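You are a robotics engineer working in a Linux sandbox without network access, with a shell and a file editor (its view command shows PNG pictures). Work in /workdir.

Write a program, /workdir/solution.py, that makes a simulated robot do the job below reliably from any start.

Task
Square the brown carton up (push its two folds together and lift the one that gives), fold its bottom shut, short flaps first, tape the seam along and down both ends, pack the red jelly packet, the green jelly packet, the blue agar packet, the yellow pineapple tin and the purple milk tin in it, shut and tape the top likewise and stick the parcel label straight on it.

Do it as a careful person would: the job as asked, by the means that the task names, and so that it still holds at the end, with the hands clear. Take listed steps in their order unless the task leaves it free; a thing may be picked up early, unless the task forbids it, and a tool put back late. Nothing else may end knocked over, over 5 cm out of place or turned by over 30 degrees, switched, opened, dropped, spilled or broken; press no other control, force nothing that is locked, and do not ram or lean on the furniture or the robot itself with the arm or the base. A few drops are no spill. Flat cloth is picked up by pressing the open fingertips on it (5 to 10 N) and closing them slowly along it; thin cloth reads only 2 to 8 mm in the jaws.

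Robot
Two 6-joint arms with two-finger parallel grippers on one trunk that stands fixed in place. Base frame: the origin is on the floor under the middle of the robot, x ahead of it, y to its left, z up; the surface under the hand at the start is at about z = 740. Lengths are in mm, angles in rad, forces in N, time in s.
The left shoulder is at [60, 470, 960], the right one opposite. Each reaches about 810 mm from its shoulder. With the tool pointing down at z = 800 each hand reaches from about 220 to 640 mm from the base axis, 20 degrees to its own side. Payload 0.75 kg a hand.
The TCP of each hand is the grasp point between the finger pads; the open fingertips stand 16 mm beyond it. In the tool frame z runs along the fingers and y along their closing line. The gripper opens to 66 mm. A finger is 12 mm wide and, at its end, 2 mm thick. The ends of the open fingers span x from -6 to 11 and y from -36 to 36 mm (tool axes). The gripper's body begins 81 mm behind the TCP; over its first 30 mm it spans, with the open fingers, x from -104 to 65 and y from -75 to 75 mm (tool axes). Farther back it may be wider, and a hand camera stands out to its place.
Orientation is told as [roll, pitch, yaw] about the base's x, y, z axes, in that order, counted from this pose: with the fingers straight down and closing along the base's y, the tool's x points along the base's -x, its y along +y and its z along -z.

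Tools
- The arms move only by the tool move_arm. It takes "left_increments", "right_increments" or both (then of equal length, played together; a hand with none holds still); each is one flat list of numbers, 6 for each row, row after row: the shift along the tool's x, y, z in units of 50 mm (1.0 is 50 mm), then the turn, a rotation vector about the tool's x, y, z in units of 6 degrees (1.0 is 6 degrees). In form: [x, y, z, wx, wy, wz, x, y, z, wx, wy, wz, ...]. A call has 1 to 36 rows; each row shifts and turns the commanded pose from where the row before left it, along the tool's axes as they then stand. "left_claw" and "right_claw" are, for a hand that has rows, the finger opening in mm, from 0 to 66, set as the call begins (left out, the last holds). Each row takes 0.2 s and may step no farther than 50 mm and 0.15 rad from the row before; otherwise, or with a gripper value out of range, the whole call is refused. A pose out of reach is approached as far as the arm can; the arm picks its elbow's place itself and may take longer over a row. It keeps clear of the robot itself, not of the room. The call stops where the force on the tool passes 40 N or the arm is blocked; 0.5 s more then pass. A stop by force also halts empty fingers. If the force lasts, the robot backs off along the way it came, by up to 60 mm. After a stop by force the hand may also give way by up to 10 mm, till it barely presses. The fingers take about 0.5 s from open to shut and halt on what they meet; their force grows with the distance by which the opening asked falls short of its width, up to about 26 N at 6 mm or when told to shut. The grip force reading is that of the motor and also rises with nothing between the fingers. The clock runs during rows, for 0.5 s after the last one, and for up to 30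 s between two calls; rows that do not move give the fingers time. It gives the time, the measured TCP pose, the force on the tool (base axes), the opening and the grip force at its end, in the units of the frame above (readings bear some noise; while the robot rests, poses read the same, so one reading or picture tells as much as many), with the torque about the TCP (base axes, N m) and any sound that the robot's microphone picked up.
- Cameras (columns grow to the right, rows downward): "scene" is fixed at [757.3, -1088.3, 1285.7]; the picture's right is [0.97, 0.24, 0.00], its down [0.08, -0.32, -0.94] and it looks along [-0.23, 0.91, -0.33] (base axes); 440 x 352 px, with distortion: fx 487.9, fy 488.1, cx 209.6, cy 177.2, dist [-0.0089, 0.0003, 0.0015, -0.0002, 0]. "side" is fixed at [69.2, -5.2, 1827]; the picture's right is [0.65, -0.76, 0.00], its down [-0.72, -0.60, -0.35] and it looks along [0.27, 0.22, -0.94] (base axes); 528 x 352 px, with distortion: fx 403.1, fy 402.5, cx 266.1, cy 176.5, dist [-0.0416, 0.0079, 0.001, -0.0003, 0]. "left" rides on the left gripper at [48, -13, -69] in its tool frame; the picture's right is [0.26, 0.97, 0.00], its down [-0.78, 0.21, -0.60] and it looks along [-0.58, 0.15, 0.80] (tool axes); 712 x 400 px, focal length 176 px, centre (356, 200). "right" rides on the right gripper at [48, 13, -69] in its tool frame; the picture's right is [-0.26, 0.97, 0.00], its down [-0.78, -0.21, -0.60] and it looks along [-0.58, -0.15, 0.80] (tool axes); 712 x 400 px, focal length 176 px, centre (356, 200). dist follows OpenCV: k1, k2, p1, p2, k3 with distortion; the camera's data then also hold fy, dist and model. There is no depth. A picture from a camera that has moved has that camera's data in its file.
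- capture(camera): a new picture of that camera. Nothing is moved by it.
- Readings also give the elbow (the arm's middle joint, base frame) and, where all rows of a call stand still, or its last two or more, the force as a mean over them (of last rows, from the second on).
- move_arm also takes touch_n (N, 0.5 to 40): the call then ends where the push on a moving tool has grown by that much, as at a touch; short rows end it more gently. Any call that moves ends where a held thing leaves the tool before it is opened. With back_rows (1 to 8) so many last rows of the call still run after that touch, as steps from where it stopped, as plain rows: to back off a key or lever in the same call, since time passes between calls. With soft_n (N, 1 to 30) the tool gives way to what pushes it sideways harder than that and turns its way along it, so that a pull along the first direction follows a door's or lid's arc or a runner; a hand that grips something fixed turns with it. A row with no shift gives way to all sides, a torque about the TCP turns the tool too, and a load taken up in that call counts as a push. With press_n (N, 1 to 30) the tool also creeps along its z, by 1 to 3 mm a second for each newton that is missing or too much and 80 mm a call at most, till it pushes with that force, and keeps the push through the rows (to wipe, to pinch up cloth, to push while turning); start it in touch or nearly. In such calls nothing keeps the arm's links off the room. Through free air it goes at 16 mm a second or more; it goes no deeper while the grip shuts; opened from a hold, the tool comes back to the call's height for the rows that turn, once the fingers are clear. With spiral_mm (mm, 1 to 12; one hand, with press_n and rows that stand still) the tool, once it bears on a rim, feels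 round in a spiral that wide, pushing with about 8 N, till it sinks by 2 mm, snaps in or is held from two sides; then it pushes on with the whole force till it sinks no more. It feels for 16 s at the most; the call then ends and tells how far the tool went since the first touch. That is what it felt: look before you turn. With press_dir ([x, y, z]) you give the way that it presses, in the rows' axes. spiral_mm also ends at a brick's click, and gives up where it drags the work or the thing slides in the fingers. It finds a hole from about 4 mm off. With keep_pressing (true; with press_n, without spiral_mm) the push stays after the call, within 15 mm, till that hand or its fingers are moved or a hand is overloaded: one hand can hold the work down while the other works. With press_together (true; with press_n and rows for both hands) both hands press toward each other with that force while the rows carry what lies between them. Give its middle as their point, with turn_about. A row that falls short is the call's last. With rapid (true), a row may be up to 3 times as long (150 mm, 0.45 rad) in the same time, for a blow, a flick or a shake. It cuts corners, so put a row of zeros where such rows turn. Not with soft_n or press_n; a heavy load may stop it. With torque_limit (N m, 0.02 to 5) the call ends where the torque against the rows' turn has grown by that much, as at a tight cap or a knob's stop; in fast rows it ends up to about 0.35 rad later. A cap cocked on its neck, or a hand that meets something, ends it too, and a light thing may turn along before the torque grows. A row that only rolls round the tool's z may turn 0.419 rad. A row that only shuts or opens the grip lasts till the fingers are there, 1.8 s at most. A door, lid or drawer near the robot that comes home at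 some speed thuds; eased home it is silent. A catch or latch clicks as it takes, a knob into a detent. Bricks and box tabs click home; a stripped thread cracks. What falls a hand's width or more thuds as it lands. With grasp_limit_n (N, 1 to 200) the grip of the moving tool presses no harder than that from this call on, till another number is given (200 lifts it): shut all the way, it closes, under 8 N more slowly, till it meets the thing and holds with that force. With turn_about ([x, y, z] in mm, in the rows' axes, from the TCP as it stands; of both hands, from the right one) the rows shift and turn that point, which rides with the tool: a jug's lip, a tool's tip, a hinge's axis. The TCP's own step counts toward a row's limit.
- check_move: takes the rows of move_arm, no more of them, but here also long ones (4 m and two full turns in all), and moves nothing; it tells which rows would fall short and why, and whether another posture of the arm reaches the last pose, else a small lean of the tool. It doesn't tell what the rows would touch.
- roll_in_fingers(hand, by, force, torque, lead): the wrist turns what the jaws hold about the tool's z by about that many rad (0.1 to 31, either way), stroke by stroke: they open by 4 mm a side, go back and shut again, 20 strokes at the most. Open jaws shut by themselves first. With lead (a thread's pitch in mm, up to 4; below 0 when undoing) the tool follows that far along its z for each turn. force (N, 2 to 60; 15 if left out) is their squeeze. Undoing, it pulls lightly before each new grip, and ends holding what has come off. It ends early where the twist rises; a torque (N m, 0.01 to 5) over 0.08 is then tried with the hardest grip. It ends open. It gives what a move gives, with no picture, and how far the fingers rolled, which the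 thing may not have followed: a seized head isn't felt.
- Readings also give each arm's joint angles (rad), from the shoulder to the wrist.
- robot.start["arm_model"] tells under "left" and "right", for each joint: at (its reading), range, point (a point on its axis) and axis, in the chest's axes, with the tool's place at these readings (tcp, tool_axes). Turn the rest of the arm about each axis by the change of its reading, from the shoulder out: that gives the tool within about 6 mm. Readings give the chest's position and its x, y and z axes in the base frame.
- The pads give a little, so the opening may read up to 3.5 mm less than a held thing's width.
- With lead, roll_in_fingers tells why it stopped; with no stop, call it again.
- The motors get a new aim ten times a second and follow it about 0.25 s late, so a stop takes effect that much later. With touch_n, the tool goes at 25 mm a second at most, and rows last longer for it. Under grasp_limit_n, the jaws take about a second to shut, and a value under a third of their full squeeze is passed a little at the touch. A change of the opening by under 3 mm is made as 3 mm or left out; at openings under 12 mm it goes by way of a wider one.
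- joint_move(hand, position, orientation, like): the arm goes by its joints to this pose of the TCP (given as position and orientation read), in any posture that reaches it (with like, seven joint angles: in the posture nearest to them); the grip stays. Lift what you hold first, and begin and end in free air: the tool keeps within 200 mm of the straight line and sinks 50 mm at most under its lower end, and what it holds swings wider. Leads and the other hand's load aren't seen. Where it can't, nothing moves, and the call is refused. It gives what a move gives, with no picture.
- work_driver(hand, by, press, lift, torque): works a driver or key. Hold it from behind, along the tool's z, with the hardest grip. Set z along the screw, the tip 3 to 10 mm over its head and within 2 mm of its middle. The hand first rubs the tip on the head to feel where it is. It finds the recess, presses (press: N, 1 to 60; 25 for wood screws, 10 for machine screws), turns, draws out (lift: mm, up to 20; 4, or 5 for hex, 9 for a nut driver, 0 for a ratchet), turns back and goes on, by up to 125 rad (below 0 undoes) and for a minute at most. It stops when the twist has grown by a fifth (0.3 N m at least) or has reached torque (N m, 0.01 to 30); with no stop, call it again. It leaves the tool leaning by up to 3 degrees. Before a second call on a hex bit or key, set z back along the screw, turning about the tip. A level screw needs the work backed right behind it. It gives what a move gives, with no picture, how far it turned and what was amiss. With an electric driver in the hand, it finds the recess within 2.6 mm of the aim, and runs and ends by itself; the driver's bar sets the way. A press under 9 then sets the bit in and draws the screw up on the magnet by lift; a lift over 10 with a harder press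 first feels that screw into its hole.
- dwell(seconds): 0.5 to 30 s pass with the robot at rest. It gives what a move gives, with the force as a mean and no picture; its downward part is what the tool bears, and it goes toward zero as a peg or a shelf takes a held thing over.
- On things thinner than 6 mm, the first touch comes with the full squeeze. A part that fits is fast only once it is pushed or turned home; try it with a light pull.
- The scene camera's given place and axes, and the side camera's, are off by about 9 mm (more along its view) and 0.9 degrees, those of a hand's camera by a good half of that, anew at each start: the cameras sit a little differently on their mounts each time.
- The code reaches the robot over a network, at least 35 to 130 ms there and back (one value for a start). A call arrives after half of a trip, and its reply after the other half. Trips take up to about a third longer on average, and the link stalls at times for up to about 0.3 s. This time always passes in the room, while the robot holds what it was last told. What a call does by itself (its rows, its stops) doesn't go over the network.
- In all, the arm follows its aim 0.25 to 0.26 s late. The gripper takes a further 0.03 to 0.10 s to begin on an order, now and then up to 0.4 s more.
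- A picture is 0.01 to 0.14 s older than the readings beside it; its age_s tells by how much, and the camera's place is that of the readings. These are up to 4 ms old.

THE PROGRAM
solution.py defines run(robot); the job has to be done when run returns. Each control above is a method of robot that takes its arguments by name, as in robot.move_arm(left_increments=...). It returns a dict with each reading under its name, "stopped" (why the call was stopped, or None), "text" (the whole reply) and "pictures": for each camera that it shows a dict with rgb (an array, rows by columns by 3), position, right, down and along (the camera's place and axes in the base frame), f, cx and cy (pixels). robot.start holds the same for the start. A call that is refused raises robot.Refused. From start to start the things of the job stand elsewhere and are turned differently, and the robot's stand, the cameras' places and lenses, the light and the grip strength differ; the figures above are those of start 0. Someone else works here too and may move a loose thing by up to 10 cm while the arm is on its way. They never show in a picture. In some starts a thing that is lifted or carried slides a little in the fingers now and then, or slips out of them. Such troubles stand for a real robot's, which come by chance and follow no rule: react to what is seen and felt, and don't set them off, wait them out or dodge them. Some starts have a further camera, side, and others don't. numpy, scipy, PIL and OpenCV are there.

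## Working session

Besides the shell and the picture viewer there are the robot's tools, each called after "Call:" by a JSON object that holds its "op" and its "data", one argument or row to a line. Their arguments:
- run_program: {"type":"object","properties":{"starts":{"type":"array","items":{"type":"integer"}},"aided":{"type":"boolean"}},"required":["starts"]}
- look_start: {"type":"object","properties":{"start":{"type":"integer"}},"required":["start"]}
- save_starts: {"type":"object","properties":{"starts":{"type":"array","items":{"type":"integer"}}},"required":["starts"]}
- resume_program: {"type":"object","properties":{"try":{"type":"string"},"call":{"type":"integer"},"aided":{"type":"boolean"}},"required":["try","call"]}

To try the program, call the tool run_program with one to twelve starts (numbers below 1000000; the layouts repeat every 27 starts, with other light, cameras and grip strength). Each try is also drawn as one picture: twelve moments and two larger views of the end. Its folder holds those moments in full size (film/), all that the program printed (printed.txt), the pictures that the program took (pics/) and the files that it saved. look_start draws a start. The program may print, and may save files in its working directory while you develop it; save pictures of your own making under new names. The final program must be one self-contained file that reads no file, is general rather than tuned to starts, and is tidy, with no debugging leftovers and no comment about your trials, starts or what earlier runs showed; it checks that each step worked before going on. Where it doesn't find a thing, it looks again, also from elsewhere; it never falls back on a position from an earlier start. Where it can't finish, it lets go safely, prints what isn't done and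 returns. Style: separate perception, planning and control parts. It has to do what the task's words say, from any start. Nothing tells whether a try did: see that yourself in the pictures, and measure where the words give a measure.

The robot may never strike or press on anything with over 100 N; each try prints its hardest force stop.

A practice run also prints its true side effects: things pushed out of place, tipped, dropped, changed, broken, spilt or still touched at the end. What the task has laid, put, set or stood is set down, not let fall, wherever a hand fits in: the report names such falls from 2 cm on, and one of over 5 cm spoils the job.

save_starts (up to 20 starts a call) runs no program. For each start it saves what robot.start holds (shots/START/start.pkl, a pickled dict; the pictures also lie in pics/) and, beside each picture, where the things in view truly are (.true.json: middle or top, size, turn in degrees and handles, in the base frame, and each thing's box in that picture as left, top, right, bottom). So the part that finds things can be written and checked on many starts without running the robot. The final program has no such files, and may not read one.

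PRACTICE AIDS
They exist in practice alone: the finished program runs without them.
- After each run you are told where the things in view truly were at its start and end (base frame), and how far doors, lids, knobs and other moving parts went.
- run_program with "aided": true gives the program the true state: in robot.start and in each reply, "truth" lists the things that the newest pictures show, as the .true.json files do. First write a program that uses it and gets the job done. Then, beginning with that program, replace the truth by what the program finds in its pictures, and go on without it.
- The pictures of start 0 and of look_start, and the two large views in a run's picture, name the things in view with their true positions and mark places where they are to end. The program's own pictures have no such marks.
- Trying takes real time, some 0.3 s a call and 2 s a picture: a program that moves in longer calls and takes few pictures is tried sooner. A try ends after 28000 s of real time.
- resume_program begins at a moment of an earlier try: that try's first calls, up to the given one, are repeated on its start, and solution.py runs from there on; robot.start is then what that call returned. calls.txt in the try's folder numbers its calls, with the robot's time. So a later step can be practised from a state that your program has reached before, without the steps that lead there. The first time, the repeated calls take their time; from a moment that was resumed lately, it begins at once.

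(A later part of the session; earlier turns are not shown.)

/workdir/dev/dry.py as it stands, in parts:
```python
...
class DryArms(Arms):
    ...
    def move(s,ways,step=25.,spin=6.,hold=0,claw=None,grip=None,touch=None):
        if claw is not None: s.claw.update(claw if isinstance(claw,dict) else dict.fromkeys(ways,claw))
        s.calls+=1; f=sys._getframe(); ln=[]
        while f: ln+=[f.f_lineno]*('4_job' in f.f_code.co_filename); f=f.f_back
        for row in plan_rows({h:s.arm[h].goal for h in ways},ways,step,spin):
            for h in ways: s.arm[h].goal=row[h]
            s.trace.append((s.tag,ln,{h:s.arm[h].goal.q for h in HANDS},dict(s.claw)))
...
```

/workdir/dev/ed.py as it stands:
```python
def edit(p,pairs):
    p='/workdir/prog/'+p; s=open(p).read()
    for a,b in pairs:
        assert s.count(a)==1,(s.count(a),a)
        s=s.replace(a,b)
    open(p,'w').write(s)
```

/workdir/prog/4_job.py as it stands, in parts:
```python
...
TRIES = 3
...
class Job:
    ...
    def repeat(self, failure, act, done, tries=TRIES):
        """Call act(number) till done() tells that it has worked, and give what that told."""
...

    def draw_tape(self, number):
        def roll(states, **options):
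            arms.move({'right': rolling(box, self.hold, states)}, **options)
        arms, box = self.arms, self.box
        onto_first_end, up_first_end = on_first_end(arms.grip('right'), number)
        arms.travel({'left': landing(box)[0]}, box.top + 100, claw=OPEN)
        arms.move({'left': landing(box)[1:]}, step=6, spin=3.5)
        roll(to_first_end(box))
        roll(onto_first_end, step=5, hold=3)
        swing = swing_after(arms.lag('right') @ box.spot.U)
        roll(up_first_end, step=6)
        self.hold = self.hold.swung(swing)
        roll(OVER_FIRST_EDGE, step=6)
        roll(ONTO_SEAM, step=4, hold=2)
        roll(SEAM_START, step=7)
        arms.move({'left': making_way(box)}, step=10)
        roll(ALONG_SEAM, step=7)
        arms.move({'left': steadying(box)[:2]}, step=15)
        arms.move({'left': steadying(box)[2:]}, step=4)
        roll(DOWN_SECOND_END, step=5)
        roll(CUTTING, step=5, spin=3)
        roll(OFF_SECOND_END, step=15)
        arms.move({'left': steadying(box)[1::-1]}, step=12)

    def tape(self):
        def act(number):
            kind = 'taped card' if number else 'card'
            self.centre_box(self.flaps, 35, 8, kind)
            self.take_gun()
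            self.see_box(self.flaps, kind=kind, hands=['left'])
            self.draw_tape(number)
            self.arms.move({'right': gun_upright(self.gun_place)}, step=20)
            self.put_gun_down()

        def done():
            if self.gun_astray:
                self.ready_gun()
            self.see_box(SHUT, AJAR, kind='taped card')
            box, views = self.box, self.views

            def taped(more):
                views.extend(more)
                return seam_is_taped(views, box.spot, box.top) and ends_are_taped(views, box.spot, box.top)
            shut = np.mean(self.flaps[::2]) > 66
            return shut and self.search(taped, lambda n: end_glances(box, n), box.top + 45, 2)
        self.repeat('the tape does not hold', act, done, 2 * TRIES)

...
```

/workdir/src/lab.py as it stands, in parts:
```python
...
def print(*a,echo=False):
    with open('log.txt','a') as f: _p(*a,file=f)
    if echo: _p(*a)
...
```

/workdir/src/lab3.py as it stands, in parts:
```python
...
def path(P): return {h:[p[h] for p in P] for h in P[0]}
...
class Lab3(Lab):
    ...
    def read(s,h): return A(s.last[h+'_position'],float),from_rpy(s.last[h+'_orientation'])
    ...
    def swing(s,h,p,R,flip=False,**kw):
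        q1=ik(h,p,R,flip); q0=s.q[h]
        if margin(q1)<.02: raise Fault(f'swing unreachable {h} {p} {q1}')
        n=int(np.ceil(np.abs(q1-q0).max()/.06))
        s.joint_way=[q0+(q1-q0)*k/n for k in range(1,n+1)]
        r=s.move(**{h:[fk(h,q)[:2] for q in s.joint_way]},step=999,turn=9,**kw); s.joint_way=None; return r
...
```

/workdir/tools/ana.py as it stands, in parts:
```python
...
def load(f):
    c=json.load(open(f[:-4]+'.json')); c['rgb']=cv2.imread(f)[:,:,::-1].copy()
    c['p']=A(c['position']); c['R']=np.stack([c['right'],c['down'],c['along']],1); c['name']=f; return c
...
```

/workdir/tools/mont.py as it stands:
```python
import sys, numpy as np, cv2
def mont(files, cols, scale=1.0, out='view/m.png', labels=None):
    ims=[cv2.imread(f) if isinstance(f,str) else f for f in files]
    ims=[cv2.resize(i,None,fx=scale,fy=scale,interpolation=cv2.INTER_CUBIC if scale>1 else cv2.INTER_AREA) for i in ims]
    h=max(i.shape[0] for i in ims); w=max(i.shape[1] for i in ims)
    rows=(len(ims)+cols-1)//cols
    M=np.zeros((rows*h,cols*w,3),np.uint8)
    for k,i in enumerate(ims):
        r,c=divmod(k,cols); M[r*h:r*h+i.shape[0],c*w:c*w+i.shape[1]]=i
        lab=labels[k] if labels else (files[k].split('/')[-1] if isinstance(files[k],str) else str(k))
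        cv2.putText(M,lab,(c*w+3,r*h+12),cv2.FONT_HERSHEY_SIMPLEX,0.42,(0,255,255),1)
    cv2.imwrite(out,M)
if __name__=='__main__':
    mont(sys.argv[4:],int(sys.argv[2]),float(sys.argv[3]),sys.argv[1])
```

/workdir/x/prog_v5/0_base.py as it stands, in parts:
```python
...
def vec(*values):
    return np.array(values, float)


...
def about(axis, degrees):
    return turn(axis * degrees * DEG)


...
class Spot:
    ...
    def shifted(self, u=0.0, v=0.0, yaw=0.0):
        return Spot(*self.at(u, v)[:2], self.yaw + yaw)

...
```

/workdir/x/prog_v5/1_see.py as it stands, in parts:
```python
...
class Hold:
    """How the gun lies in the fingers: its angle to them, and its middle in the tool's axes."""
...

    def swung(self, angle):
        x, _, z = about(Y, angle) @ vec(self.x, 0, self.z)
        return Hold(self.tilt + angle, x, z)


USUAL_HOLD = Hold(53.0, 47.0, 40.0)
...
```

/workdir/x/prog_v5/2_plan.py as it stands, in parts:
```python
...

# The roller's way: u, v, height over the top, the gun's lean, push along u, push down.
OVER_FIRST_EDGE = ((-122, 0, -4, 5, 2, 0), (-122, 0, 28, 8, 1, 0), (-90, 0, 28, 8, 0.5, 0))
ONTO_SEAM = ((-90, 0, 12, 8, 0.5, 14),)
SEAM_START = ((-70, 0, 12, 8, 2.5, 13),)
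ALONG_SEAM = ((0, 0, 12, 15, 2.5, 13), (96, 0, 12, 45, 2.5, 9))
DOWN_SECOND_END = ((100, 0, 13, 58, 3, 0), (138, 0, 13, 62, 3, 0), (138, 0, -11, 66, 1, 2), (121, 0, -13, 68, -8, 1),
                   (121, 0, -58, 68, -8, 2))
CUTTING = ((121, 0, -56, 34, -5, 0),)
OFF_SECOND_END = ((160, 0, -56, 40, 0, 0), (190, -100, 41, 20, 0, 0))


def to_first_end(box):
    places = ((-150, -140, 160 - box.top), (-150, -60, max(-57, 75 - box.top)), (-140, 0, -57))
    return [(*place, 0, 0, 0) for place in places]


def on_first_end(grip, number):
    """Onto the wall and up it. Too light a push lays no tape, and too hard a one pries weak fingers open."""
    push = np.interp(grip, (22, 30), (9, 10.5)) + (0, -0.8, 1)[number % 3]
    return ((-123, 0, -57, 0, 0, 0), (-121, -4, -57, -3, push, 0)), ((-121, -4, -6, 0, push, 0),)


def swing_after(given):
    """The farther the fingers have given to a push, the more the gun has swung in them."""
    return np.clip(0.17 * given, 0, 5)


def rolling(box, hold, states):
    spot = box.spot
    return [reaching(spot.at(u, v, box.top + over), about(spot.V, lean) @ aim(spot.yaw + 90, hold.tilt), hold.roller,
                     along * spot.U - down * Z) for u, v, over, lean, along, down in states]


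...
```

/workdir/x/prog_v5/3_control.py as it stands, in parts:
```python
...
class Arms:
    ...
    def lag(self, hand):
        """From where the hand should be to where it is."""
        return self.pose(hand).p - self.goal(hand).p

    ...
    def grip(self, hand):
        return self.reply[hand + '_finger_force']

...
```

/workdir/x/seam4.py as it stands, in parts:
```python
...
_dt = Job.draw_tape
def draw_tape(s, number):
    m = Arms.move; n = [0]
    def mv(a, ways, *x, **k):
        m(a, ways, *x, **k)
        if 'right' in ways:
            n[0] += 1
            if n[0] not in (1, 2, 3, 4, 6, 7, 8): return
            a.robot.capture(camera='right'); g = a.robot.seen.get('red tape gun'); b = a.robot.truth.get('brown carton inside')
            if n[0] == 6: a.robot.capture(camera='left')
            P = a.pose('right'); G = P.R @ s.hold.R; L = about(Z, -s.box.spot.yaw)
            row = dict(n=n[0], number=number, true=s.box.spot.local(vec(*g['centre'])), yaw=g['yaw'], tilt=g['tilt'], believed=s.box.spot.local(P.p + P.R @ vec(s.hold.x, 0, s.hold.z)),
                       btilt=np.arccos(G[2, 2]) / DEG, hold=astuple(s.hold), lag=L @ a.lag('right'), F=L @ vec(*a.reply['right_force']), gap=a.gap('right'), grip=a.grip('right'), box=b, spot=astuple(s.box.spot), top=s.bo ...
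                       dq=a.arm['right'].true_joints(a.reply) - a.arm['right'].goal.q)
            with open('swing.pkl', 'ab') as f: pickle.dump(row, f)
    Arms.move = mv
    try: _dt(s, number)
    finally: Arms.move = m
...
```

```bash
cd /workdir; cat > /tmp/sw2.py <<'Q'
exec(open('/workdir/dev/lib.py').read())
for d in sorted(glob.glob('/workdir/runs/%s_start*'%sys.argv[1])):
    try: f=open(d+'/swing.pkl','rb')
    except: print(d,'none'); continue
    rows=[]
    while True:
        try: rows.append(pickle.load(f))
        except EOFError: break
    passes=[]
    for r in rows:
        if r['n']==1: passes.append({})
        passes[-1][r['n']]=r
    for P in passes:
        if 7 not in P: print(d[-4:],'short',list(P)); continue
        h0=P[1]['hold'][0]
        sw=lambda r: r['tilt']-(r['btilt']-(r['hold'][0]-h0))
        off=lambda r: r['true'][1]+2.5*(90-r['tilt'])
        print(d[-4:],P[1]['number'],'grip %.0f hold %.0f lag %4.1f %4.1f gap %.1f %.1f %.1f corr %.1f'%(P[1]['grip'],h0,P[2]['lag'][0],P[3]['lag'][0],P[1]['gap'],P[2]['gap'],P[3]['gap'],P[4]['hold'][0]-h0),
              '| swing',' '.join('%4.1f'%sw(P[n]) for n in P),'| off',' '.join('%3.0f'%off(P[n]) for n in P))
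Q
python3 /tmp/sw2.py 164
```

```text
1024 0 grip 31 hold 53 lag 17.8 16.9 gap 21.7 23.9 23.9 corr 3.0 | swing  0.4  1.1  1.8  2.0  2.2  3.0  3.6 | off   7   8   5  11   7   2   3
1026 0 grip 21 hold 53 lag 17.7 17.5 gap 21.8 24.1 24.4 corr 3.0 | swing -0.5  0.1  0.9  1.8  2.4  5.3  3.7 | off   9   9   7  10   8  -0   6
1030 0 grip 33 hold 54 lag 19.5 19.1 gap 21.8 23.7 24.0 corr 3.3 | swing -0.9 -0.1  0.5  1.4  1.2  3.3  4.3 | off   8   7   6  13  12   6   6
1035 0 grip 32 hold 53 lag 18.1 18.1 gap 21.8 23.8 23.9 corr 3.1 | swing -0.1 -0.1  0.7  1.9  2.4  2.8  3.3 | off   2   4   4   9   4   3   3
1038 0 grip 22 hold 50 lag 22.4 22.8 gap 21.8 24.2 24.2 corr 3.8 | swing -0.1 -0.4  0.6 -1.6 -1.4  3.3  1.9 | off  12  16  13  30  25   9   6
1038 1 grip 23 hold 52 lag 19.6 21.5 gap 21.8 23.8 24.2 corr 3.3 | swing -1.2 -0.3  0.3 -2.2 -1.8  2.9  0.4 | off  14  13  12  30  23   8   8
1042 0 grip 29 hold 53 lag 18.2 18.0 gap 21.6 23.6 24.0 corr 3.1 | swing  0.2  0.3  0.8  1.1  1.7  2.1  3.5 | off   1   4   2   8   5   5   2
1043 0 grip 27 hold 53 lag 18.0 17.3 gap 21.8 24.0 24.2 corr 3.1 | swing  0.3  1.2  0.8  1.2  0.8  3.5  3.7 | off  11  12  11  18  15   6   6
1044 1 grip 26 hold 56 lag 17.0 17.1 gap 21.7 23.9 23.9 corr 2.9 | swing -0.5  0.4  0.9  0.9  1.1  2.9  2.4 | off   7   6   3  12   7  -1   2
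1046 0 grip 32 hold 53 lag 18.6 17.5 gap 21.7 23.9 23.9 corr 3.2 | swing  0.3  1.1  1.7  1.2  1.7  2.1  3.7 | off   5   7   4  12  10   6   2
1051 0 grip 32 hold 53 lag 16.2 16.4 gap 21.6 23.3 23.5 corr 2.8 | swing  0.5  0.1  1.0  0.9  1.3  1.8  2.7 | off   8  10   8  15  10   7   2
```

```bash
cd /workdir && python3 - <<'Q'
import sys; sys.path.insert(0,'/workdir/dev')
from ed import edit
edit('1_see.py',[("""
    def swung(self, angle):
        x, _, z = about(Y, angle) @ vec(self.x, 0, self.z)
        return Hold(self.tilt + angle, x, z)
""","")])
edit('2_plan.py',[
("""# The roller's way: u, v, height over the top, the gun's lean, push along u, push down.
OVER_FIRST_EDGE = ((-122, 0, -4, 5, 2, 0), (-122, 0, 28, 8, 1, 0), (-90, 0, 28, 8, 0.5, 0))
ONTO_SEAM = ((-90, 0, 12, 8, 0.5, 14),)
SEAM_START = ((-70, 0, 12, 8, 2.5, 13),)
ALONG_SEAM = ((0, 0, 12, 15, 2.5, 13), (96, 0, 12, 45, 2.5, 9))
DOWN_SECOND_END = ((100, 0, 13, 58, 3, 0), (138, 0, 13, 62, 3, 0), (138, 0, -11, 66, 1, 2), (121, 0, -13, 68, -8, 1),
                   (121, 0, -58, 68, -8, 2))
CUTTING = ((121, 0, -56, 34, -5, 0),)
OFF_SECOND_END = ((160, 0, -56, 40, 0, 0), (190, -100, 41, 20, 0, 0))
""","""# The roller's way: u, v, height over the top, the gun's lean, push along u, push down.
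# v makes up for how far the arm gives sideways under these pushes.
OVER_FIRST_EDGE = ((-122, -6, -4, 5, 2, 0), (-122, -4, 28, 8, 1, 0), (-90, -3, 28, 8, 0.5, 0))
ONTO_SEAM = ((-90, -2, 12, 8, 0.5, 14),)
SEAM_START = ((-70, -2, 12, 8, 2.5, 13),)
ALONG_SEAM = ((0, 0, 12, 15, 2.5, 13), (96, 2, 12, 45, 2.5, 9))
DOWN_SECOND_END = ((100, 2, 13, 58, 3, 0), (138, 2, 13, 62, 3, 0), (138, 2, -11, 66, 1, 2), (121, 2, -13, 68, -8, 1),
                   (121, 2, -58, 68, -8, 2))
CUTTING = ((121, 2, -56, 34, -5, 0),)
OFF_SECOND_END = ((160, 2, -56, 40, 0, 0), (190, -100, 41, 20, 0, 0))

# One pass after another: how far to the side of the seam it aims, and how much harder it begins.
PASSES = ((0, 0), (-8, 0.5), (8, -0.8), (0, 1), (-12, -0.8), (12, 0.5), (-4, 1), (4, -0.8))
"""),
("(-150, -60, max(-57, 75 - box.top)), (-140, 0, -57))","(-150, -60, max(-57, 75 - box.top)), (-140, -6, -57))"),
("def on_first_end(grip, number):","def on_first_end(grip, harder):"),
("""(9, 10.5)) + (0, -0.8, 1)[number % 3]
    return ((-123, 0, -57, 0, 0, 0), (-121, -4, -57, -3, push, 0)), ((-121, -4, -6, 0, push, 0),)


def swing_after(given):
    \"\"\"The farther the fingers have given to a push, the more the gun has swung in them.\"\"\"
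    return np.clip(0.17 * given, 0, 5)
""","""(9, 10.5)) + harder
    return ((-123, -6, -57, 0, 0, 0), (-121, -10, -57, -3, push, 0)), ((-121, -10, -6, 0, push, 0),)
"""),
("""def rolling(box, hold, states):
    spot = box.spot
""","""def rolling(box, hold, states, aside):
    spot = box.spot.shifted(v=aside)
""")])
edit('4_job.py',[
("""    def draw_tape(self, number):
        def roll(states, **options):
            arms.move({'right': rolling(box, self.hold, states)}, **options)""","""    def draw_tape(self, aside, harder):
        def roll(states, **options):
            arms.move({'right': rolling(box, self.hold, states, aside)}, **options)"""),
("on_first_end(arms.grip('right'), number)","on_first_end(arms.grip('right'), harder)"),
("""        swing = swing_after(arms.lag('right') @ box.spot.U)
        roll(up_first_end, step=6)
        self.hold = self.hold.swung(swing)
""","""        roll(up_first_end, step=6)
"""),
("self.draw_tape(number)","self.draw_tape(*PASSES[number])"),
("self.repeat('the tape does not hold', act, done, 2 * TRIES)","self.repeat('the tape does not hold', act, done, len(PASSES))")])
Q
sed -i 's/def draw_tape(s, number):/def draw_tape(s, *args):\n    number = PASSES.index(args)/; s/try: _dt(s, number)/try: _dt(s, *args)/; /^_rep = /d; /^Job.repeat = /d' x/seam4.py; sed -i "s/if n\[0\] == 6: a.robot.capture(camera='left')/pass/" x/seam4.py
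awk 'length>120' prog/*.py; python3 dev/dry.py "park_gun square stand_up fold_bottom tape1 turn_box fill fold_top tape2 return_gun stick_label" | tail -12; WATCH="gun" V=0 dev/go.sh stick_label "" x/seam4.py
```

```text
('stand_up', 'l reach') 4 layout 0 line [352, 39, 358]
('stand_up', 'l platform') -2 layout 6 line [350, 39, 358]
('stand_up', 'r reach') 4 layout 0 line [352, 39, 358]
('stand_up', 'r platform') -2 layout 7 line [350, 39, 358]
('fill', 'hands') 4 layout 0 line [551, 556, 39, 562, 632]
('fill', 'l reach') 9 layout 10 line [606, 601, 39, 628, 634]
('fill', 'l feeder') 0 layout 9 line [592, 39, 628, 634]
('fill', 'l platform') 10 layout 4 line [592, 39, 628, 634]
('fill', 'r reach') 13 layout 0 line [606, 601, 39, 628, 634]
('fold_top', 'hands') 14 layout 0 line [666, 39, 673]
('stick_label', 'l platform') 0 layout 0 line [702, 39, 715]
calls 318 rows 2609
2724 solution.py
```

Call:
{"op": "run_program", "data": {
  "starts": [1026,1035,1038,1042,1043,1044,1049,1051],
  "aided": true
}}

```text
start 1026: the program ran to its end; ended at 1119 s after 484 calls; force stops 0; side effects: none; picture: runs/165_start1026/film.png
truly, at the start (base frame, mm): red jelly packet middle [320.0, 434.0, 755.0], turned -92.0 degrees; brown carton inside top [425.0, 193.0, 818.0], turned -98.0 degrees; green jelly packet middle [415.0, 393.0, 755.0], turned -104.0 degrees; blue agar packet middle [442.0, 517.0, 752.0], turned -71.0 degrees; yellow pineapple tin middle [337.0, 554.0, 758.0], turned -89.0 degrees; purple milk tin middle [399.0, -297.0, 757.0], turned -102.0 degrees; parcel label middle [558.0, 443.0, 815.0], turned -109.0 degrees; brown carton back bottom flap middle [360.0, 51.0, 751.0], turned to 0.0 degrees (shut 90.0, open 0.0);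 brown carton right bottom flap middle [360.0, 21.0, 744.0], turned to -0.0 degrees (shut 90.0, open 0.0); brown carton back wall middle [443.0, 39.0, 751.0], turned to 178.0 degrees (shut 90.0, open 0.0); brown carton right wall middle [439.0, 9.0, 744.0], turned to 2.0 degrees (shut 90.0, open 0.0); brown carton left bottom flap middle [389.0, 229.0, 748.0], turned to 0.0 degrees (shut 90.0, open 0.0); brown carton front bottom flap middle [381.0, 200.0, 742.0], turned to 0.0 degrees (shut 90.0, open 0.0); brown carton right top flap middle [518.0, -2.0, 744.0], turned to -0.0 degrees (shut 90.0, open 0.0); brown carton back top flap middle [526.0, 28.0, 751.0], turned to 0.0 degrees (shut 90.0, open 0.0); red tape gun middle [460.0, -165.0, 769.0], turned 10.0 degrees
truly, at the end (base frame, mm): brown carton middle [477.0, 62.0, 787.0], turned -56.0 degrees; red jelly packet middle [479.0, -13.0, 762.0], turned -56.0 degrees; brown carton inside top [414.0, 18.0, 748.0], turned -56.0 degrees; green jelly packet middle [418.0, -56.0, 762.0], turned -60.0 degrees; blue agar packet middle [355.0, 49.0, 759.0], turned -55.0 degrees; yellow pineapple tin middle [408.0, 92.0, 765.0], turned -66.0 degrees; purple milk tin middle [431.0, 35.0, 760.0], turned -109.0 degrees; parcel label middle [392.0, -2.0, 835.0], turned -146.0 degrees; label feeder middle [583.0, 435.0, 777.0], turned -109.0 degrees; red tape gun middle [447.0, -187.0, 769.0], turned 10.0 degrees; brown carton left top flap middle [378.0, 73.0, 829.0], turned to 90.0 degrees (shut 90.0, open 0.0); brown carton left wall middle [355.0, 104.0, 787.0], turned to 87.4 degrees (shut 90.0, open 0.0); brown carton right top flap middle [453.0, -42.0, 829.0], turned to 90.0 degrees (shut 90.0, open 0.0); brown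 carton right wall middle [476.0, -73.0, 787.0], turned to 87.4 degrees (shut 90.0, open 0.0); brown carton front top flap middle [446.0, 40.0, 833.0], turned to 90.3 degrees (shut 90.0, open 0.0); brown carton back top flap middle [386.0, -9.0, 833.0], turned to 90.3 degrees (shut 90.0, open 0.0)
truly, parts that move: brown carton back bottom flap turns from 90 (shut) to 0 (open) degrees: 0 at the start, 0 to 90.5 on the way, 90 at the end; brown carton right bottom flap turns from 90 (shut) to 0 (open) degrees: -0 at the start, -1.1 to 172 on the way, 89.7 at the end; brown carton back wall turns from 90 (shut) to 0 (open) degrees: 178 at the start, 45 to 178 on the way, 92.6 at the end; brown carton right wall turns from 90 (shut) to 0 (open) degrees: 2 at the start, 2 to 135 on the way, 87.4 at the end; brown carton left bottom flap turns from 90 (shut) to 0 (open) degrees: 0 at the start, -1 to 172 on the way, 89.7 at the end; brown carton front bottom flap turns from 90 (shut) to 0 (open) degrees: 0 at the start, 0 to 90.5 on the way, 90 at the end; brown carton right top flap turns from 90 (shut) to 0 (open) degrees: -0 at the start, -78.7 to 116.6 on the way, 90 at the end; brown carton back top flap turns from 90 (shut) to 0 (open) degrees: 0 at the start, -81.3 to 90.3 on the way, 90.3 at the end
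survey 36; park_gun 52; square 79; stand_up 95; fold_bottom 111; tape1 161; turn_box 183; fill 264; fold_top 286; tape2 442; return_gun 459; stick_label 484;

start 1035: the program ran to its end; ended at 912 s after 408 calls; force stops 0; side effects: none; picture: runs/165_start1035/film.png
truly, at the start (base frame, mm): brown carton middle [444.0, 38.0, 742.0], turned -95.0 degrees; red jelly packet middle [331.0, 286.0, 755.0], turned -94.0 degrees; brown carton inside top [404.0, 41.0, 818.0], turned -95.0 degrees; green jelly packet middle [411.0, 271.0, 755.0], turned -94.0 degrees; blue agar packet middle [436.0, 370.0, 752.0], turned -93.0 degrees; yellow pineapple tin middle [321.0, 373.0, 758.0], turned -80.0 degrees; purple milk tin middle [376.0, -450.0, 757.0], turned -90.0 degrees; parcel label middle [526.0, 297.0, 815.0], turned -101.0 degrees; brown carton back bottom flap middle [348.0, -105.0, 751.0], turned to 0.0 degrees (shut 90.0, open 0.0); brown carton back wall middle [432.0, -112.0, 751.0], turned to 178.0 degrees (shut 90.0, open 0.0); brown carton front bottom flap middle [360.0, 44.0, 742.0], turned to 0.0 degrees (shut 90.0, open 0.0); brown carton left bottom flap middle [367.0, 74.0, 748.0], turned to 0.0 degrees (shut 90.0, open 0.0); brown carton back top flap middle [516.0, -118.0, 751.0], turned to 0.0 degrees (shut 90.0, open 0.0); brown carton left wall middle [446.0, 68.0, 748.0], turned to 2.0 degrees (shut 90.0, open 0.0); label feeder middle [552.0, 292.0, 777.0], turned -101.0 degrees; brown carton front top flap middle [528.0, 31.0, 742.0], turned to 0.0 degrees (shut 90.0, open 0.0)
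truly, at the end (base frame, mm): brown carton middle [456.0, 77.0, 787.0], turned -49.0 degrees; red jelly packet middle [465.0, 3.0, 762.0], turned -51.0 degrees; brown carton inside top [398.0, 27.0, 748.0], turned -49.0 degrees; green jelly packet middle [412.0, -45.0, 762.0], turned -45.0 degrees; blue agar packet middle [333.0, 52.0, 759.0], turned -48.0 degrees; yellow pineapple tin middle [382.0, 102.0, 765.0], turned -50.0 degrees; purple milk tin middle [414.0, 46.0, 760.0], turned -75.0 degrees; parcel label middle [379.0, 7.0, 835.0], turned -138.0 degrees; red tape gun middle [443.0, -321.0, 769.0], turned 9.0 degrees; label feeder middle [552.0, 292.0, 777.0], turned -101.0 degrees; brown carton left top flap middle [356.0, 78.0, 829.0], turned to 90.0 degrees (shut 90.0, open 0.0); brown carton left wall middle [330.0, 105.0, 787.0], turned to 87.4 degrees (shut 90.0, open 0.0); brown carton front top flap middle [427.0, 52.0, 833.0], turned to 90.3 degrees (shut 90.0, open 0.0); brown carton right top flap middle [443.0, -29.0, 829.0], turned to 90.0 degrees (shut 90.0, open 0.0); brown carton right wall middle [469.0, -57.0, 787.0], turned to 87.4 degrees (shut 90.0, open 0.0); brown carton back top flap middle [373.0, -3.0, 833.0], turned to 90.3 degrees (shut 90.0, open 0.0)
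truly, parts that move: brown carton back bottom flap turns from 90 (shut) to 0 (open) degrees: 0 at the start, 0 to 90.5 on the way, 90 at the end; brown carton back wall turns from 90 (shut) to 0 (open) degrees: 178 at the start, 45 to 178 on the way, 92.6 at the end; brown carton front bottom flap turns from 90 (shut) to 0 (open) degrees: 0 at the start, 0 to 90.5 on the way, 90.1 at the end; brown carton left bottom flap turns from 90 (shut) to 0 (open) degrees: 0 at the start, -0.8 to 172 on the way, 89.7 at the end; brown carton back top flap turns from 90 (shut) to 0 (open) degrees: 0 at the start, -82.6 to 90.3 on the way, 90.3 at the end; brown carton left wall turns from 90 (shut) to 0 (open) degrees: 2 at the start, 2 to 135 on the way, 87.4 at the end; brown carton front top flap turns from 90 (shut) to 0 (open) degrees: 0 at the start, -72.5 to 90.5 on the way, 90.3 at the end; brown carton left top flap turns from 90 (shut) to 0 (open) degrees: 0 at the start, -72.6 to 116.7 on the way, 90 at the end
survey 36; park_gun 52; square 77; stand_up 93; fold_bottom 109; tape1 159; turn_box 181; fill 294; fold_top 316; tape2 366; return_gun 383; stick_label 408;

start 1038: the program ran to its end; ended at 1094 s after 482 calls; force stops 0; side effects: none; picture: runs/165_start1038/film.png
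truly, at the start (base frame, mm): brown carton middle [483.0, 33.0, 742.0], turned -91.0 degrees; red jelly packet middle [393.0, 280.0, 755.0], turned -98.0 degrees; brown carton inside top [443.0, 34.0, 818.0], turned -91.0 degrees; green jelly packet middle [465.0, 260.0, 755.0], turned -90.0 degrees; blue agar packet middle [460.0, 370.0, 752.0], turned -89.0 degrees; yellow pineapple tin middle [370.0, 399.0, 758.0], turned -107.0 degrees; purple milk tin middle [435.0, -427.0, 757.0], turned -86.0 degrees; parcel label middle [596.0, 315.0, 815.0], turned -115.0 degrees; label feeder middle [620.0, 304.0, 777.0], turned -115.0 degrees; brown carton front bottom flap middle [399.0, 34.0, 742.0], turned to 0.0 degrees (shut 90.0, open 0.0); brown carton back bottom flap middle [397.0, -116.0, 751.0], turned to 0.0 degrees (shut 90.0, open 0.0); brown carton left bottom flap middle [403.0, 64.0, 748.0], turned to 0.0 degrees (shut 90.0, open 0.0); brown carton right bottom flap middle [401.0, -146.0, 744.0], turned to -0.0 degrees (shut 90.0, open 0.0); brown carton left wall middle [483.0, 63.0, 748.0], turned to 2.0 degrees (shut 90.0, open 0.0); brown carton back wall middle [481.0, -117.0, 751.0], turned to 178.0 degrees (shut 90.0, open 0.0); brown carton right wall middle [481.0, -147.0, 744.0], turned to 2.0 degrees (shut 90.0, open 0.0)
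truly, at the end (base frame, mm): brown carton middle [478.0, 53.0, 787.0], turned -53.0 degrees; red jelly packet middle [482.0, -19.0, 762.0], turned -52.0 degrees; brown carton inside top [417.0, 7.0, 748.0], turned -53.0 degrees; green jelly packet middle [424.0, -71.0, 762.0], turned -54.0 degrees; blue agar packet middle [355.0, 33.0, 759.0], turned -53.0 degrees; yellow pineapple tin middle [407.0, 81.0, 765.0], turned -83.0 degrees; purple milk tin middle [433.0, 23.0, 760.0], turned -82.0 degrees; parcel label middle [396.0, -15.0, 835.0], turned -144.0 degrees; red tape gun middle [498.0, -319.0, 769.0], turned 10.0 degrees; label feeder middle [620.0, 304.0, 777.0], turned -115.0 degrees; brown carton left top flap middle [379.0, 60.0, 829.0], turned to 90.0 degrees (shut 90.0, open 0.0); brown carton left wall middle [355.0, 90.0, 787.0], turned to 87.4 degrees (shut 90.0, open 0.0); brown carton right top flap middle [458.0, -52.0, 829.0], turned to 90.0 degrees (shut 90.0, open 0.0); brown carton front top flap middle [448.0, 30.0, 833.0], turned to 90.3 degrees (shut 90.0, open 0.0); brown carton right wall middle [482.0, -82.0, 787.0], turned to 87.4 degrees (shut 90.0, open 0.0); brown carton back top flap middle [390.0, -22.0, 833.0], turned to 90.3 degrees (shut 90.0, open 0.0)
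truly, parts that move: brown carton front bottom flap turns from 90 (shut) to 0 (open) degrees: 0 at the start, 0 to 90.5 on the way, 90.1 at the end; brown carton back bottom flap turns from 90 (shut) to 0 (open) degrees: 0 at the start, 0 to 90.6 on the way, 90 at the end; brown carton left bottom flap turns from 90 (shut) to 0 (open) degrees: 0 at the start, -0.2 to 172 on the way, 89.7 at the end; brown carton right bottom flap turns from 90 (shut) to 0 (open) degrees: -0 at the start, -0.4 to 172 on the way, 89.7 at the end; brown carton left wall turns from 90 (shut) to 0 (open) degrees: 2 at the start, 2 to 135 on the way, 87.4 at the end; brown carton back wall turns from 90 (shut) to 0 (open) degrees: 178 at the start, 45 to 178 on the way, 92.6 at the end; brown carton right wall turns from 90 (shut) to 0 (open) degrees: 2 at the start, 2 to 135 on the way, 87.4 at the end; brown carton back top flap turns from 90 (shut) to 0 (open) degrees: 0 at the start, -79.4 to 90.4 on the way, 90.3 at the end
survey 36; park_gun 52; square 77; stand_up 93; fold_bottom 109; tape1 159; turn_box 181; fill 262; fold_top 284; tape2 440; return_gun 457; stick_label 482;

start 1042: the program ran to its end; ended at 901 s after 380 calls; force stops 0; side effects: none; picture: runs/165_start1042/film.png
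truly, at the start (base frame, mm): brown carton middle [457.0, 63.0, 742.0], turned -92.0 degrees; red jelly packet middle [325.0, 286.0, 755.0], turned -85.0 degrees; brown carton inside top [418.0, 64.0, 818.0], turned -92.0 degrees; green jelly packet middle [406.0, 285.0, 755.0], turned -99.0 degrees; blue agar packet middle [421.0, 435.0, 752.0], turned -120.0 degrees; yellow pineapple tin middle [304.0, 443.0, 758.0], turned -89.0 degrees; purple milk tin middle [347.0, -398.0, 757.0], turned -109.0 degrees; parcel label middle [537.0, 374.0, 815.0], turned -75.0 degrees; brown carton back bottom flap middle [369.0, -85.0, 751.0], turned to 0.0 degrees (shut 90.0, open 0.0); brown carton back wall middle [452.0, -87.0, 751.0], turned to 178.0 degrees (shut 90.0, open 0.0); brown carton front bottom flap middle [373.0, 65.0, 742.0], turned to 0.0 degrees (shut 90.0, open 0.0); brown carton left bottom flap middle [378.0, 95.0, 748.0], turned to 0.0 degrees (shut 90.0, open 0.0); brown carton left wall middle [458.0, 93.0, 748.0], turned to 2.0 degrees (shut 90.0, open 0.0); brown carton back top flap middle [536.0, -90.0, 751.0], turned to 0.0 degrees (shut 90.0, open 0.0); label feeder middle [562.0, 381.0, 777.0], turned -75.0 degrees; red tape gun middle [460.0, -265.0, 769.0], turned 10.0 degrees
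truly, at the end (base frame, mm): brown carton middle [443.0, 61.0, 787.0], turned -50.0 degrees; red jelly packet middle [451.0, -14.0, 762.0], turned -51.0 degrees; brown carton inside top [383.0, 13.0, 748.0], turned -50.0 degrees; green jelly packet middle [394.0, -60.0, 762.0], turned -53.0 degrees; blue agar packet middle [317.0, 39.0, 759.0], turned -50.0 degrees; yellow pineapple tin middle [370.0, 85.0, 765.0], turned -60.0 degrees; purple milk tin middle [398.0, 30.0, 760.0], turned -112.0 degrees; parcel label middle [366.0, -6.0, 835.0], turned -140.0 degrees; red tape gun middle [451.0, -266.0, 769.0], turned 10.0 degrees; label feeder middle [562.0, 381.0, 777.0], turned -75.0 degrees; brown carton left top flap middle [343.0, 64.0, 829.0], turned to 90.0 degrees (shut 90.0, open 0.0); brown carton right top flap middle [428.0, -44.0, 829.0], turned to 90.0 degrees (shut 90.0, open 0.0); brown carton left wall middle [317.0, 92.0, 787.0], turned to 87.4 degrees (shut 90.0, open 0.0); brown carton right wall middle [453.0, -72.0, 787.0], turned to 87.4 degrees (shut 90.0, open 0.0); brown carton front top flap middle [413.0, 37.0, 833.0], turned to 90.3 degrees (shut 90.0, open 0.0); brown carton back top flap middle [358.0, -17.0, 833.0], turned to 90.3 degrees (shut 90.0, open 0.0)
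truly, parts that move: brown carton back bottom flap turns from 90 (shut) to 0 (open) degrees: 0 at the start, 0 to 90.6 on the way, 90 at the end; brown carton back wall turns from 90 (shut) to 0 (open) degrees: 178 at the start, 45 to 178 on the way, 92.6 at the end; brown carton front bottom flap turns from 90 (shut) to 0 (open) degrees: 0 at the start, 0 to 90.5 on the way, 90.1 at the end; brown carton left bottom flap turns from 90 (shut) to 0 (open) degrees: 0 at the start, -2.5 to 172 on the way, 89.7 at the end; brown carton left wall turns from 90 (shut) to 0 (open) degrees: 2 at the start, 2 to 135 on the way, 87.4 at the end; brown carton back top flap turns from 90 (shut) to 0 (open) degrees: 0 at the start, -78.8 to 90.3 on the way, 90.3 at the end; brown carton left top flap turns from 90 (shut) to 0 (open) degrees: 0 at the start, -72.2 to 114.9 on the way, 90 at the end; brown carton right wall turns from 90 (shut) to 0 (open) degrees: 2 at the start, 2 to 90.8 on the way, 87.4 at the end
survey 36; park_gun 52; square 78; stand_up 94; fold_bottom 110; tape1 160; turn_box 182; fill 266; fold_top 288; tape2 338; return_gun 355; stick_label 380;

start 1043: the program ran to its end; ended at 905 s after 390 calls; force stops 0; side effects: none; picture: runs/165_start1043/film.png
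truly, at the start (base frame, mm): brown carton middle [448.0, 168.0, 742.0], turned -100.0 degrees; red jelly packet middle [298.0, 417.0, 755.0], turned -104.0 degrees; brown carton inside top [409.0, 175.0, 818.0], turned -100.0 degrees; green jelly packet middle [393.0, 399.0, 755.0], turned -89.0 degrees; blue agar packet middle [416.0, 523.0, 752.0], turned -105.0 degrees; yellow pineapple tin middle [336.0, 528.0, 758.0], turned -67.0 degrees; purple milk tin middle [347.0, -293.0, 757.0], turned -88.0 degrees; parcel label middle [531.0, 457.0, 815.0], turned -76.0 degrees; brown carton back bottom flap middle [341.0, 35.0, 751.0], turned to 0.0 degrees (shut 90.0, open 0.0); brown carton right bottom flap middle [340.0, 4.0, 744.0], turned to -0.0 degrees (shut 90.0, open 0.0); brown carton back wall middle [423.0, 21.0, 751.0], turned to 178.0 degrees (shut 90.0, open 0.0); brown carton right wall middle [418.0, -9.0, 744.0], turned to 2.0 degrees (shut 90.0, open 0.0); brown carton front bottom flap middle [366.0, 182.0, 742.0], turned to 0.0 degrees (shut 90.0, open 0.0); brown carton left bottom flap middle [375.0, 212.0, 748.0], turned to 0.0 degrees (shut 90.0, open 0.0); label feeder middle [556.0, 463.0, 777.0], turned -76.0 degrees; brown carton back top flap middle [506.0, 7.0, 751.0], turned to 0.0 degrees (shut 90.0, open 0.0)
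truly, at the end (base frame, mm): red jelly packet middle [466.0, -26.0, 762.0], turned -53.0 degrees; green jelly packet middle [405.0, -74.0, 762.0], turned -56.0 degrees; blue agar packet middle [336.0, 29.0, 759.0], turned -54.0 degrees; yellow pineapple tin middle [387.0, 70.0, 765.0], turned -41.0 degrees; purple milk tin middle [409.0, 10.0, 762.0], turned -110.0 degrees; parcel label middle [380.0, -20.0, 835.0], turned -143.0 degrees; label feeder middle [556.0, 463.0, 777.0], turned -76.0 degrees; red tape gun middle [443.0, -181.0, 769.0], turned 10.0 degrees; brown carton right top flap middle [441.0, -62.0, 829.0], turned to 90.0 degrees (shut 90.0, open 0.0); brown carton right wall middle [465.0, -92.0, 787.0], turned to 87.5 degrees (shut 90.0, open 0.0); brown carton left top flap middle [360.0, 50.0, 829.0], turned to 90.0 degrees (shut 90.0, open 0.0); brown carton back top flap middle [372.0, -32.0, 833.0], turned to 90.3 degrees (shut 90.0, open 0.0); brown carton left wall middle [336.0, 79.0, 787.0], turned to 87.5 degrees (shut 90.0, open 0.0); brown carton front top flap middle [430.0, 19.0, 833.0], turned to 90.3 degrees (shut 90.0, open 0.0); brown carton back wall middle [341.0, -55.0, 787.0], turned to 92.5 degrees (shut 90.0, open 0.0)
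truly, parts that move: brown carton back bottom flap turns from 90 (shut) to 0 (open) degrees: 0 at the start, 0 to 90.6 on the way, 90 at the end; brown carton right bottom flap turns from 90 (shut) to 0 (open) degrees: -0 at the start, -0.6 to 172 on the way, 89.7 at the end; brown carton back wall turns from 90 (shut) to 0 (open) degrees: 178 at the start, 45 to 178 on the way, 92.5 at the end; brown carton right wall turns from 90 (shut) to 0 (open) degrees: 2 at the start, 2 to 135 on the way, 87.5 at the end; brown carton front bottom flap turns from 90 (shut) to 0 (open) degrees: 0 at the start, 0 to 90.6 on the way, 90 at the end; brown carton left bottom flap turns from 90 (shut) to 0 (open) degrees: 0 at the start, -0.9 to 172 on the way, 89.7 at the end; brown carton back top flap turns from 90 (shut) to 0 (open) degrees: 0 at the start, -81.7 to 90.3 on the way, 90.3 at the end; brown carton left wall turns from 90 (shut) to 0 (open) degrees: 2 at the start, 2 to 135 on the way, 87.5 at the end
survey 36; park_gun 52; square 79; stand_up 95; fold_bottom 111; tape1 161; turn_box 183; fill 271; fold_top 298; tape2 348; return_gun 365; stick_label 390;

start 1044: the program ran to its end; ended at 958 s after 407 calls; force stops 0; side effects: none; picture: runs/165_start1044/film.png
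truly, at the start (base frame, mm): red jelly packet middle [362.0, 437.0, 755.0], turned -110.0 degrees; brown carton inside top [460.0, 197.0, 818.0], turned -111.0 degrees; green jelly packet middle [448.0, 411.0, 755.0], turned -86.0 degrees; blue agar packet middle [477.0, 528.0, 752.0], turned -67.0 degrees; yellow pineapple tin middle [351.0, 531.0, 758.0], turned -106.0 degrees; purple milk tin middle [423.0, -285.0, 757.0], turned -108.0 degrees; parcel label middle [577.0, 463.0, 815.0], turned -76.0 degrees; brown carton right bottom flap middle [357.0, 44.0, 744.0], turned to -0.0 degrees (shut 90.0, open 0.0); brown carton back bottom flap middle [364.0, 74.0, 751.0], turned to 0.0 degrees (shut 90.0, open 0.0); brown carton right wall middle [431.0, 15.0, 744.0], turned to 2.0 degrees (shut 90.0, open 0.0); brown carton back wall middle [442.0, 43.0, 751.0], turned to 178.0 degrees (shut 90.0, open 0.0); brown carton left bottom flap middle [433.0, 240.0, 748.0], turned to 0.0 degrees (shut 90.0, open 0.0); brown carton right top flap middle [506.0, -14.0, 744.0], turned to -0.0 degrees (shut 90.0, open 0.0); brown carton front bottom flap middle [419.0, 213.0, 742.0], turned to 0.0 degrees (shut 90.0, open 0.0); brown carton back top flap middle [521.0, 13.0, 751.0], turned to 0.0 degrees (shut 90.0, open 0.0); brown carton left wall middle [508.0, 211.0, 748.0], turned to 2.0 degrees (shut 90.0, open 0.0)
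truly, at the end (base frame, mm): brown carton middle [454.0, 53.0, 787.0], turned -53.0 degrees; red jelly packet middle [457.0, -20.0, 762.0], turned -54.0 degrees; brown carton inside top [392.0, 7.0, 748.0], turned -53.0 degrees; green jelly packet middle [398.0, -66.0, 762.0], turned -55.0 degrees; blue agar packet middle [327.0, 35.0, 759.0], turned -52.0 degrees; yellow pineapple tin middle [383.0, 81.0, 765.0], turned -81.0 degrees; purple milk tin middle [404.0, 21.0, 760.0], turned -143.0 degrees; parcel label middle [371.0, -13.0, 835.0], turned -143.0 degrees; label feeder middle [603.0, 469.0, 777.0], turned -76.0 degrees; red tape gun middle [494.0, -187.0, 769.0], turned 9.0 degrees; brown carton left top flap middle [354.0, 60.0, 829.0], turned to 90.0 degrees (shut 90.0, open 0.0); brown carton right top flap middle [434.0, -52.0, 829.0], turned to 90.0 degrees (shut 90.0, open 0.0); brown carton left wall middle [330.0, 90.0, 787.0], turned to 87.4 degrees (shut 90.0, open 0.0); brown carton right wall middle [458.0, -81.0, 787.0], turned to 87.4 degrees (shut 90.0, open 0.0); brown carton front top flap middle [423.0, 30.0, 833.0], turned to 90.3 degrees (shut 90.0, open 0.0); brown carton back top flap middle [365.0, -21.0, 833.0], turned to 90.3 degrees (shut 90.0, open 0.0)
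truly, parts that move: brown carton right bottom flap turns from 90 (shut) to 0 (open) degrees: -0 at the start, -0.4 to 172 on the way, 89.7 at the end; brown carton back bottom flap turns from 90 (shut) to 0 (open) degrees: 0 at the start, 0 to 90.6 on the way, 90 at the end; brown carton right wall turns from 90 (shut) to 0 (open) degrees: 2 at the start, 2 to 135 on the way, 87.4 at the end; brown carton back wall turns from 90 (shut) to 0 (open) degrees: 178 at the start, 45 to 178 on the way, 92.6 at the end; brown carton left bottom flap turns from 90 (shut) to 0 (open) degrees: 0 at the start, -1.2 to 172 on the way, 89.7 at the end; brown carton right top flap turns from 90 (shut) to 0 (open) degrees: -0 at the start, -79.2 to 118 on the way, 90 at the end; brown carton front bottom flap turns from 90 (shut) to 0 (open) degrees: 0 at the start, 0 to 90.5 on the way, 90 at the end; brown carton back top flap turns from 90 (shut) to 0 (open) degrees: 0 at the start, -79.9 to 90.3 on the way, 90.3 at the end
survey 36; park_gun 52; square 105; stand_up 121; fold_bottom 137; tape1 187; turn_box 209; fill 288; fold_top 315; tape2 365; return_gun 382; stick_label 407;

start 1049: the program ran to its end; ended at 999 s after 446 calls; force stops 0; side effects: none; picture: runs/165_start1049/film.png
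truly, at the start (base frame, mm): brown carton middle [428.0, 70.0, 742.0], turned -86.0 degrees; red jelly packet middle [303.0, 331.0, 755.0], turned -79.0 degrees; brown carton inside top [388.0, 67.0, 818.0], turned -86.0 degrees; green jelly packet middle [401.0, 318.0, 755.0], turned -86.0 degrees; blue agar packet middle [438.0, 423.0, 752.0], turned -76.0 degrees; yellow pineapple tin middle [339.0, 431.0, 758.0], turned -76.0 degrees; purple milk tin middle [405.0, -395.0, 757.0], turned -80.0 degrees; parcel label middle [567.0, 344.0, 815.0], turned -89.0 degrees; brown carton back bottom flap middle [354.0, -86.0, 751.0], turned to 0.0 degrees (shut 90.0, open 0.0); brown carton back wall middle [438.0, -80.0, 751.0], turned to 178.0 degrees (shut 90.0, open 0.0); brown carton front bottom flap middle [344.0, 64.0, 742.0], turned to 0.0 degrees (shut 90.0, open 0.0); brown carton left bottom flap middle [346.0, 94.0, 748.0], turned to 0.0 degrees (shut 90.0, open 0.0); brown carton left wall middle [425.0, 100.0, 748.0], turned to 2.0 degrees (shut 90.0, open 0.0); brown carton back top flap middle [522.0, -74.0, 751.0], turned to 0.0 degrees (shut 90.0, open 0.0); label feeder middle [593.0, 345.0, 777.0], turned -89.0 degrees; brown carton front top flap middle [511.0, 75.0, 742.0], turned to 0.0 degrees (shut 90.0, open 0.0)
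truly, at the end (base frame, mm): brown carton middle [455.0, 47.0, 787.0], turned -53.0 degrees; red jelly packet middle [459.0, -26.0, 762.0], turned -54.0 degrees; green jelly packet middle [400.0, -71.0, 762.0], turned -55.0 degrees; blue agar packet middle [337.0, 26.0, 759.0], turned -54.0 degrees; yellow pineapple tin middle [383.0, 74.0, 765.0], turned -16.0 degrees; purple milk tin middle [410.0, 16.0, 760.0], turned -62.0 degrees; parcel label middle [373.0, -18.0, 835.0], turned -143.0 degrees; red tape gun middle [448.0, -273.0, 769.0], turned 7.0 degrees; label feeder middle [593.0, 345.0, 777.0], turned -89.0 degrees; brown carton right top flap middle [437.0, -57.0, 829.0], turned to 90.0 degrees (shut 90.0, open 0.0); brown carton left top flap middle [356.0, 54.0, 829.0], turned to 90.0 degrees (shut 90.0, open 0.0); brown carton right wall middle [461.0, -87.0, 787.0], turned to 87.5 degrees (shut 90.0, open 0.0); brown carton left wall middle [331.0, 83.0, 787.0], turned to 87.5 degrees (shut 90.0, open 0.0); brown carton front top flap middle [425.0, 24.0, 833.0], turned to 90.3 degrees (shut 90.0, open 0.0); brown carton back top flap middle [367.0, -28.0, 833.0], turned to 90.3 degrees (shut 90.0, open 0.0); brown carton back wall middle [337.0, -51.0, 787.0], turned to 92.5 degrees (shut 90.0, open 0.0)
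truly, parts that move: brown carton back bottom flap turns from 90 (shut) to 0 (open) degrees: 0 at the start, -1.5 to 90.6 on the way, 90 at the end; brown carton back wall turns from 90 (shut) to 0 (open) degrees: 178 at the start, 45 to 178 on the way, 92.5 at the end; brown carton front bottom flap turns from 90 (shut) to 0 (open) degrees: 0 at the start, -1.4 to 90.7 on the way, 90.1 at the end; brown carton left bottom flap turns from 90 (shut) to 0 (open) degrees: 0 at the start, -1.2 to 172 on the way, 89.7 at the end; brown carton left wall turns from 90 (shut) to 0 (open) degrees: 2 at the start, 2 to 135 on the way, 87.5 at the end; brown carton back top flap turns from 90 (shut) to 0 (open) degrees: 0 at the start, -79.9 to 90.3 on the way, 90.3 at the end; brown carton front top flap turns from 90 (shut) to 0 (open) degrees: 0 at the start, -72.8 to 90.6 on the way, 90.3 at the end; brown carton left top flap turns from 90 (shut) to 0 (open) degrees: 0 at the start, -73.9 to 117.5 on the way, 90 at the end
survey 36; park_gun 52; square 78; stand_up 94; fold_bottom 110; tape1 160; turn_box 182; fill 325; fold_top 352; tape2 402; return_gun 421; stick_label 446;

start 1051: the program ran to its end; ended at 899 s after 376 calls; force stops 0; side effects: none; picture: runs/165_start1051/film.png
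truly, at the start (base frame, mm): brown carton middle [473.0, -40.0, 742.0], turned -86.0 degrees; red jelly packet middle [308.0, 233.0, 755.0], turned -90.0 degrees; brown carton inside top [434.0, -43.0, 818.0], turned -86.0 degrees; green jelly packet middle [408.0, 226.0, 755.0], turned -99.0 degrees; blue agar packet middle [388.0, 338.0, 752.0], turned -81.0 degrees; yellow pineapple tin middle [314.0, 324.0, 758.0], turned -75.0 degrees; purple milk tin middle [371.0, -487.0, 757.0], turned -74.0 degrees; parcel label middle [558.0, 215.0, 815.0], turned -97.0 degrees; brown carton front bottom flap middle [390.0, -46.0, 742.0], turned to 0.0 degrees (shut 90.0, open 0.0); brown carton back bottom flap middle [401.0, -196.0, 751.0], turned to 0.0 degrees (shut 90.0, open 0.0); brown carton left bottom flap middle [392.0, -16.0, 748.0], turned to 0.0 degrees (shut 90.0, open 0.0); brown carton right bottom flap middle [407.0, -226.0, 744.0], turned to -0.0 degrees (shut 90.0, open 0.0); brown carton back wall middle [484.0, -190.0, 751.0], turned to 178.0 degrees (shut 90.0, open 0.0); brown carton left wall middle [471.0, -10.0, 748.0], turned to 2.0 degrees (shut 90.0, open 0.0); label feeder middle [584.0, 212.0, 777.0], turned -97.0 degrees; brown carton left top flap middle [551.0, -4.0, 748.0], turned to 0.0 degrees (shut 90.0, open 0.0)
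truly, at the end (base frame, mm): brown carton middle [463.0, 55.0, 787.0], turned -50.0 degrees; red jelly packet middle [473.0, -16.0, 762.0], turned -51.0 degrees; brown carton inside top [403.0, 6.0, 748.0], turned -50.0 degrees; green jelly packet middle [418.0, -67.0, 762.0], turned -52.0 degrees; blue agar packet middle [341.0, 31.0, 759.0], turned -50.0 degrees; yellow pineapple tin middle [391.0, 79.0, 765.0], turned -49.0 degrees; purple milk tin middle [419.0, 26.0, 760.0], turned -59.0 degrees; parcel label middle [385.0, -12.0, 835.0], turned -140.0 degrees; red tape gun middle [443.0, -368.0, 769.0], turned 10.0 degrees; label feeder middle [584.0, 212.0, 777.0], turned -97.0 degrees; brown carton left top flap middle [363.0, 58.0, 829.0], turned to 90.0 degrees (shut 90.0, open 0.0); brown carton left wall middle [337.0, 86.0, 787.0], turned to 87.4 degrees (shut 90.0, open 0.0); brown carton right top flap middle [448.0, -50.0, 829.0], turned to 90.0 degrees (shut 90.0, open 0.0); brown carton front top flap middle [433.0, 31.0, 833.0], turned to 90.3 degrees (shut 90.0, open 0.0); brown carton right wall middle [473.0, -79.0, 787.0], turned to 87.4 degrees (shut 90.0, open 0.0); brown carton back top flap middle [378.0, -23.0, 833.0], turned to 90.3 degrees (shut 90.0, open 0.0)
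truly, parts that move: brown carton front bottom flap turns from 90 (shut) to 0 (open) degrees: 0 at the start, -0.4 to 90.5 on the way, 90.1 at the end; brown carton back bottom flap turns from 90 (shut) to 0 (open) degrees: 0 at the start, -0.8 to 90.5 on the way, 90 at the end; brown carton left bottom flap turns from 90 (shut) to 0 (open) degrees: 0 at the start, -1 to 172 on the way, 89.7 at the end; brown carton right bottom flap turns from 90 (shut) to 0 (open) degrees: -0 at the start, -1.1 to 172 on the way, 89.7 at the end; brown carton back wall turns from 90 (shut) to 0 (open) degrees: 178 at the start, 45 to 178 on the way, 92.6 at the end; brown carton left wall turns from 90 (shut) to 0 (open) degrees: 2 at the start, 2 to 135 on the way, 87.4 at the end; brown carton left top flap turns from 90 (shut) to 0 (open) degrees: 0 at the start, -75.6 to 117.2 on the way, 90 at the end; brown carton back top flap turns from 90 (shut) to 0 (open) degrees: 0 at the start, -80 to 90.3 on the way, 90.3 at the end
survey 36; park_gun 52; square 77; stand_up 93; fold_bottom 109; tape1 159; turn_box 181; fill 262; fold_top 284; tape2 334; return_gun 351; stick_label 376;
```

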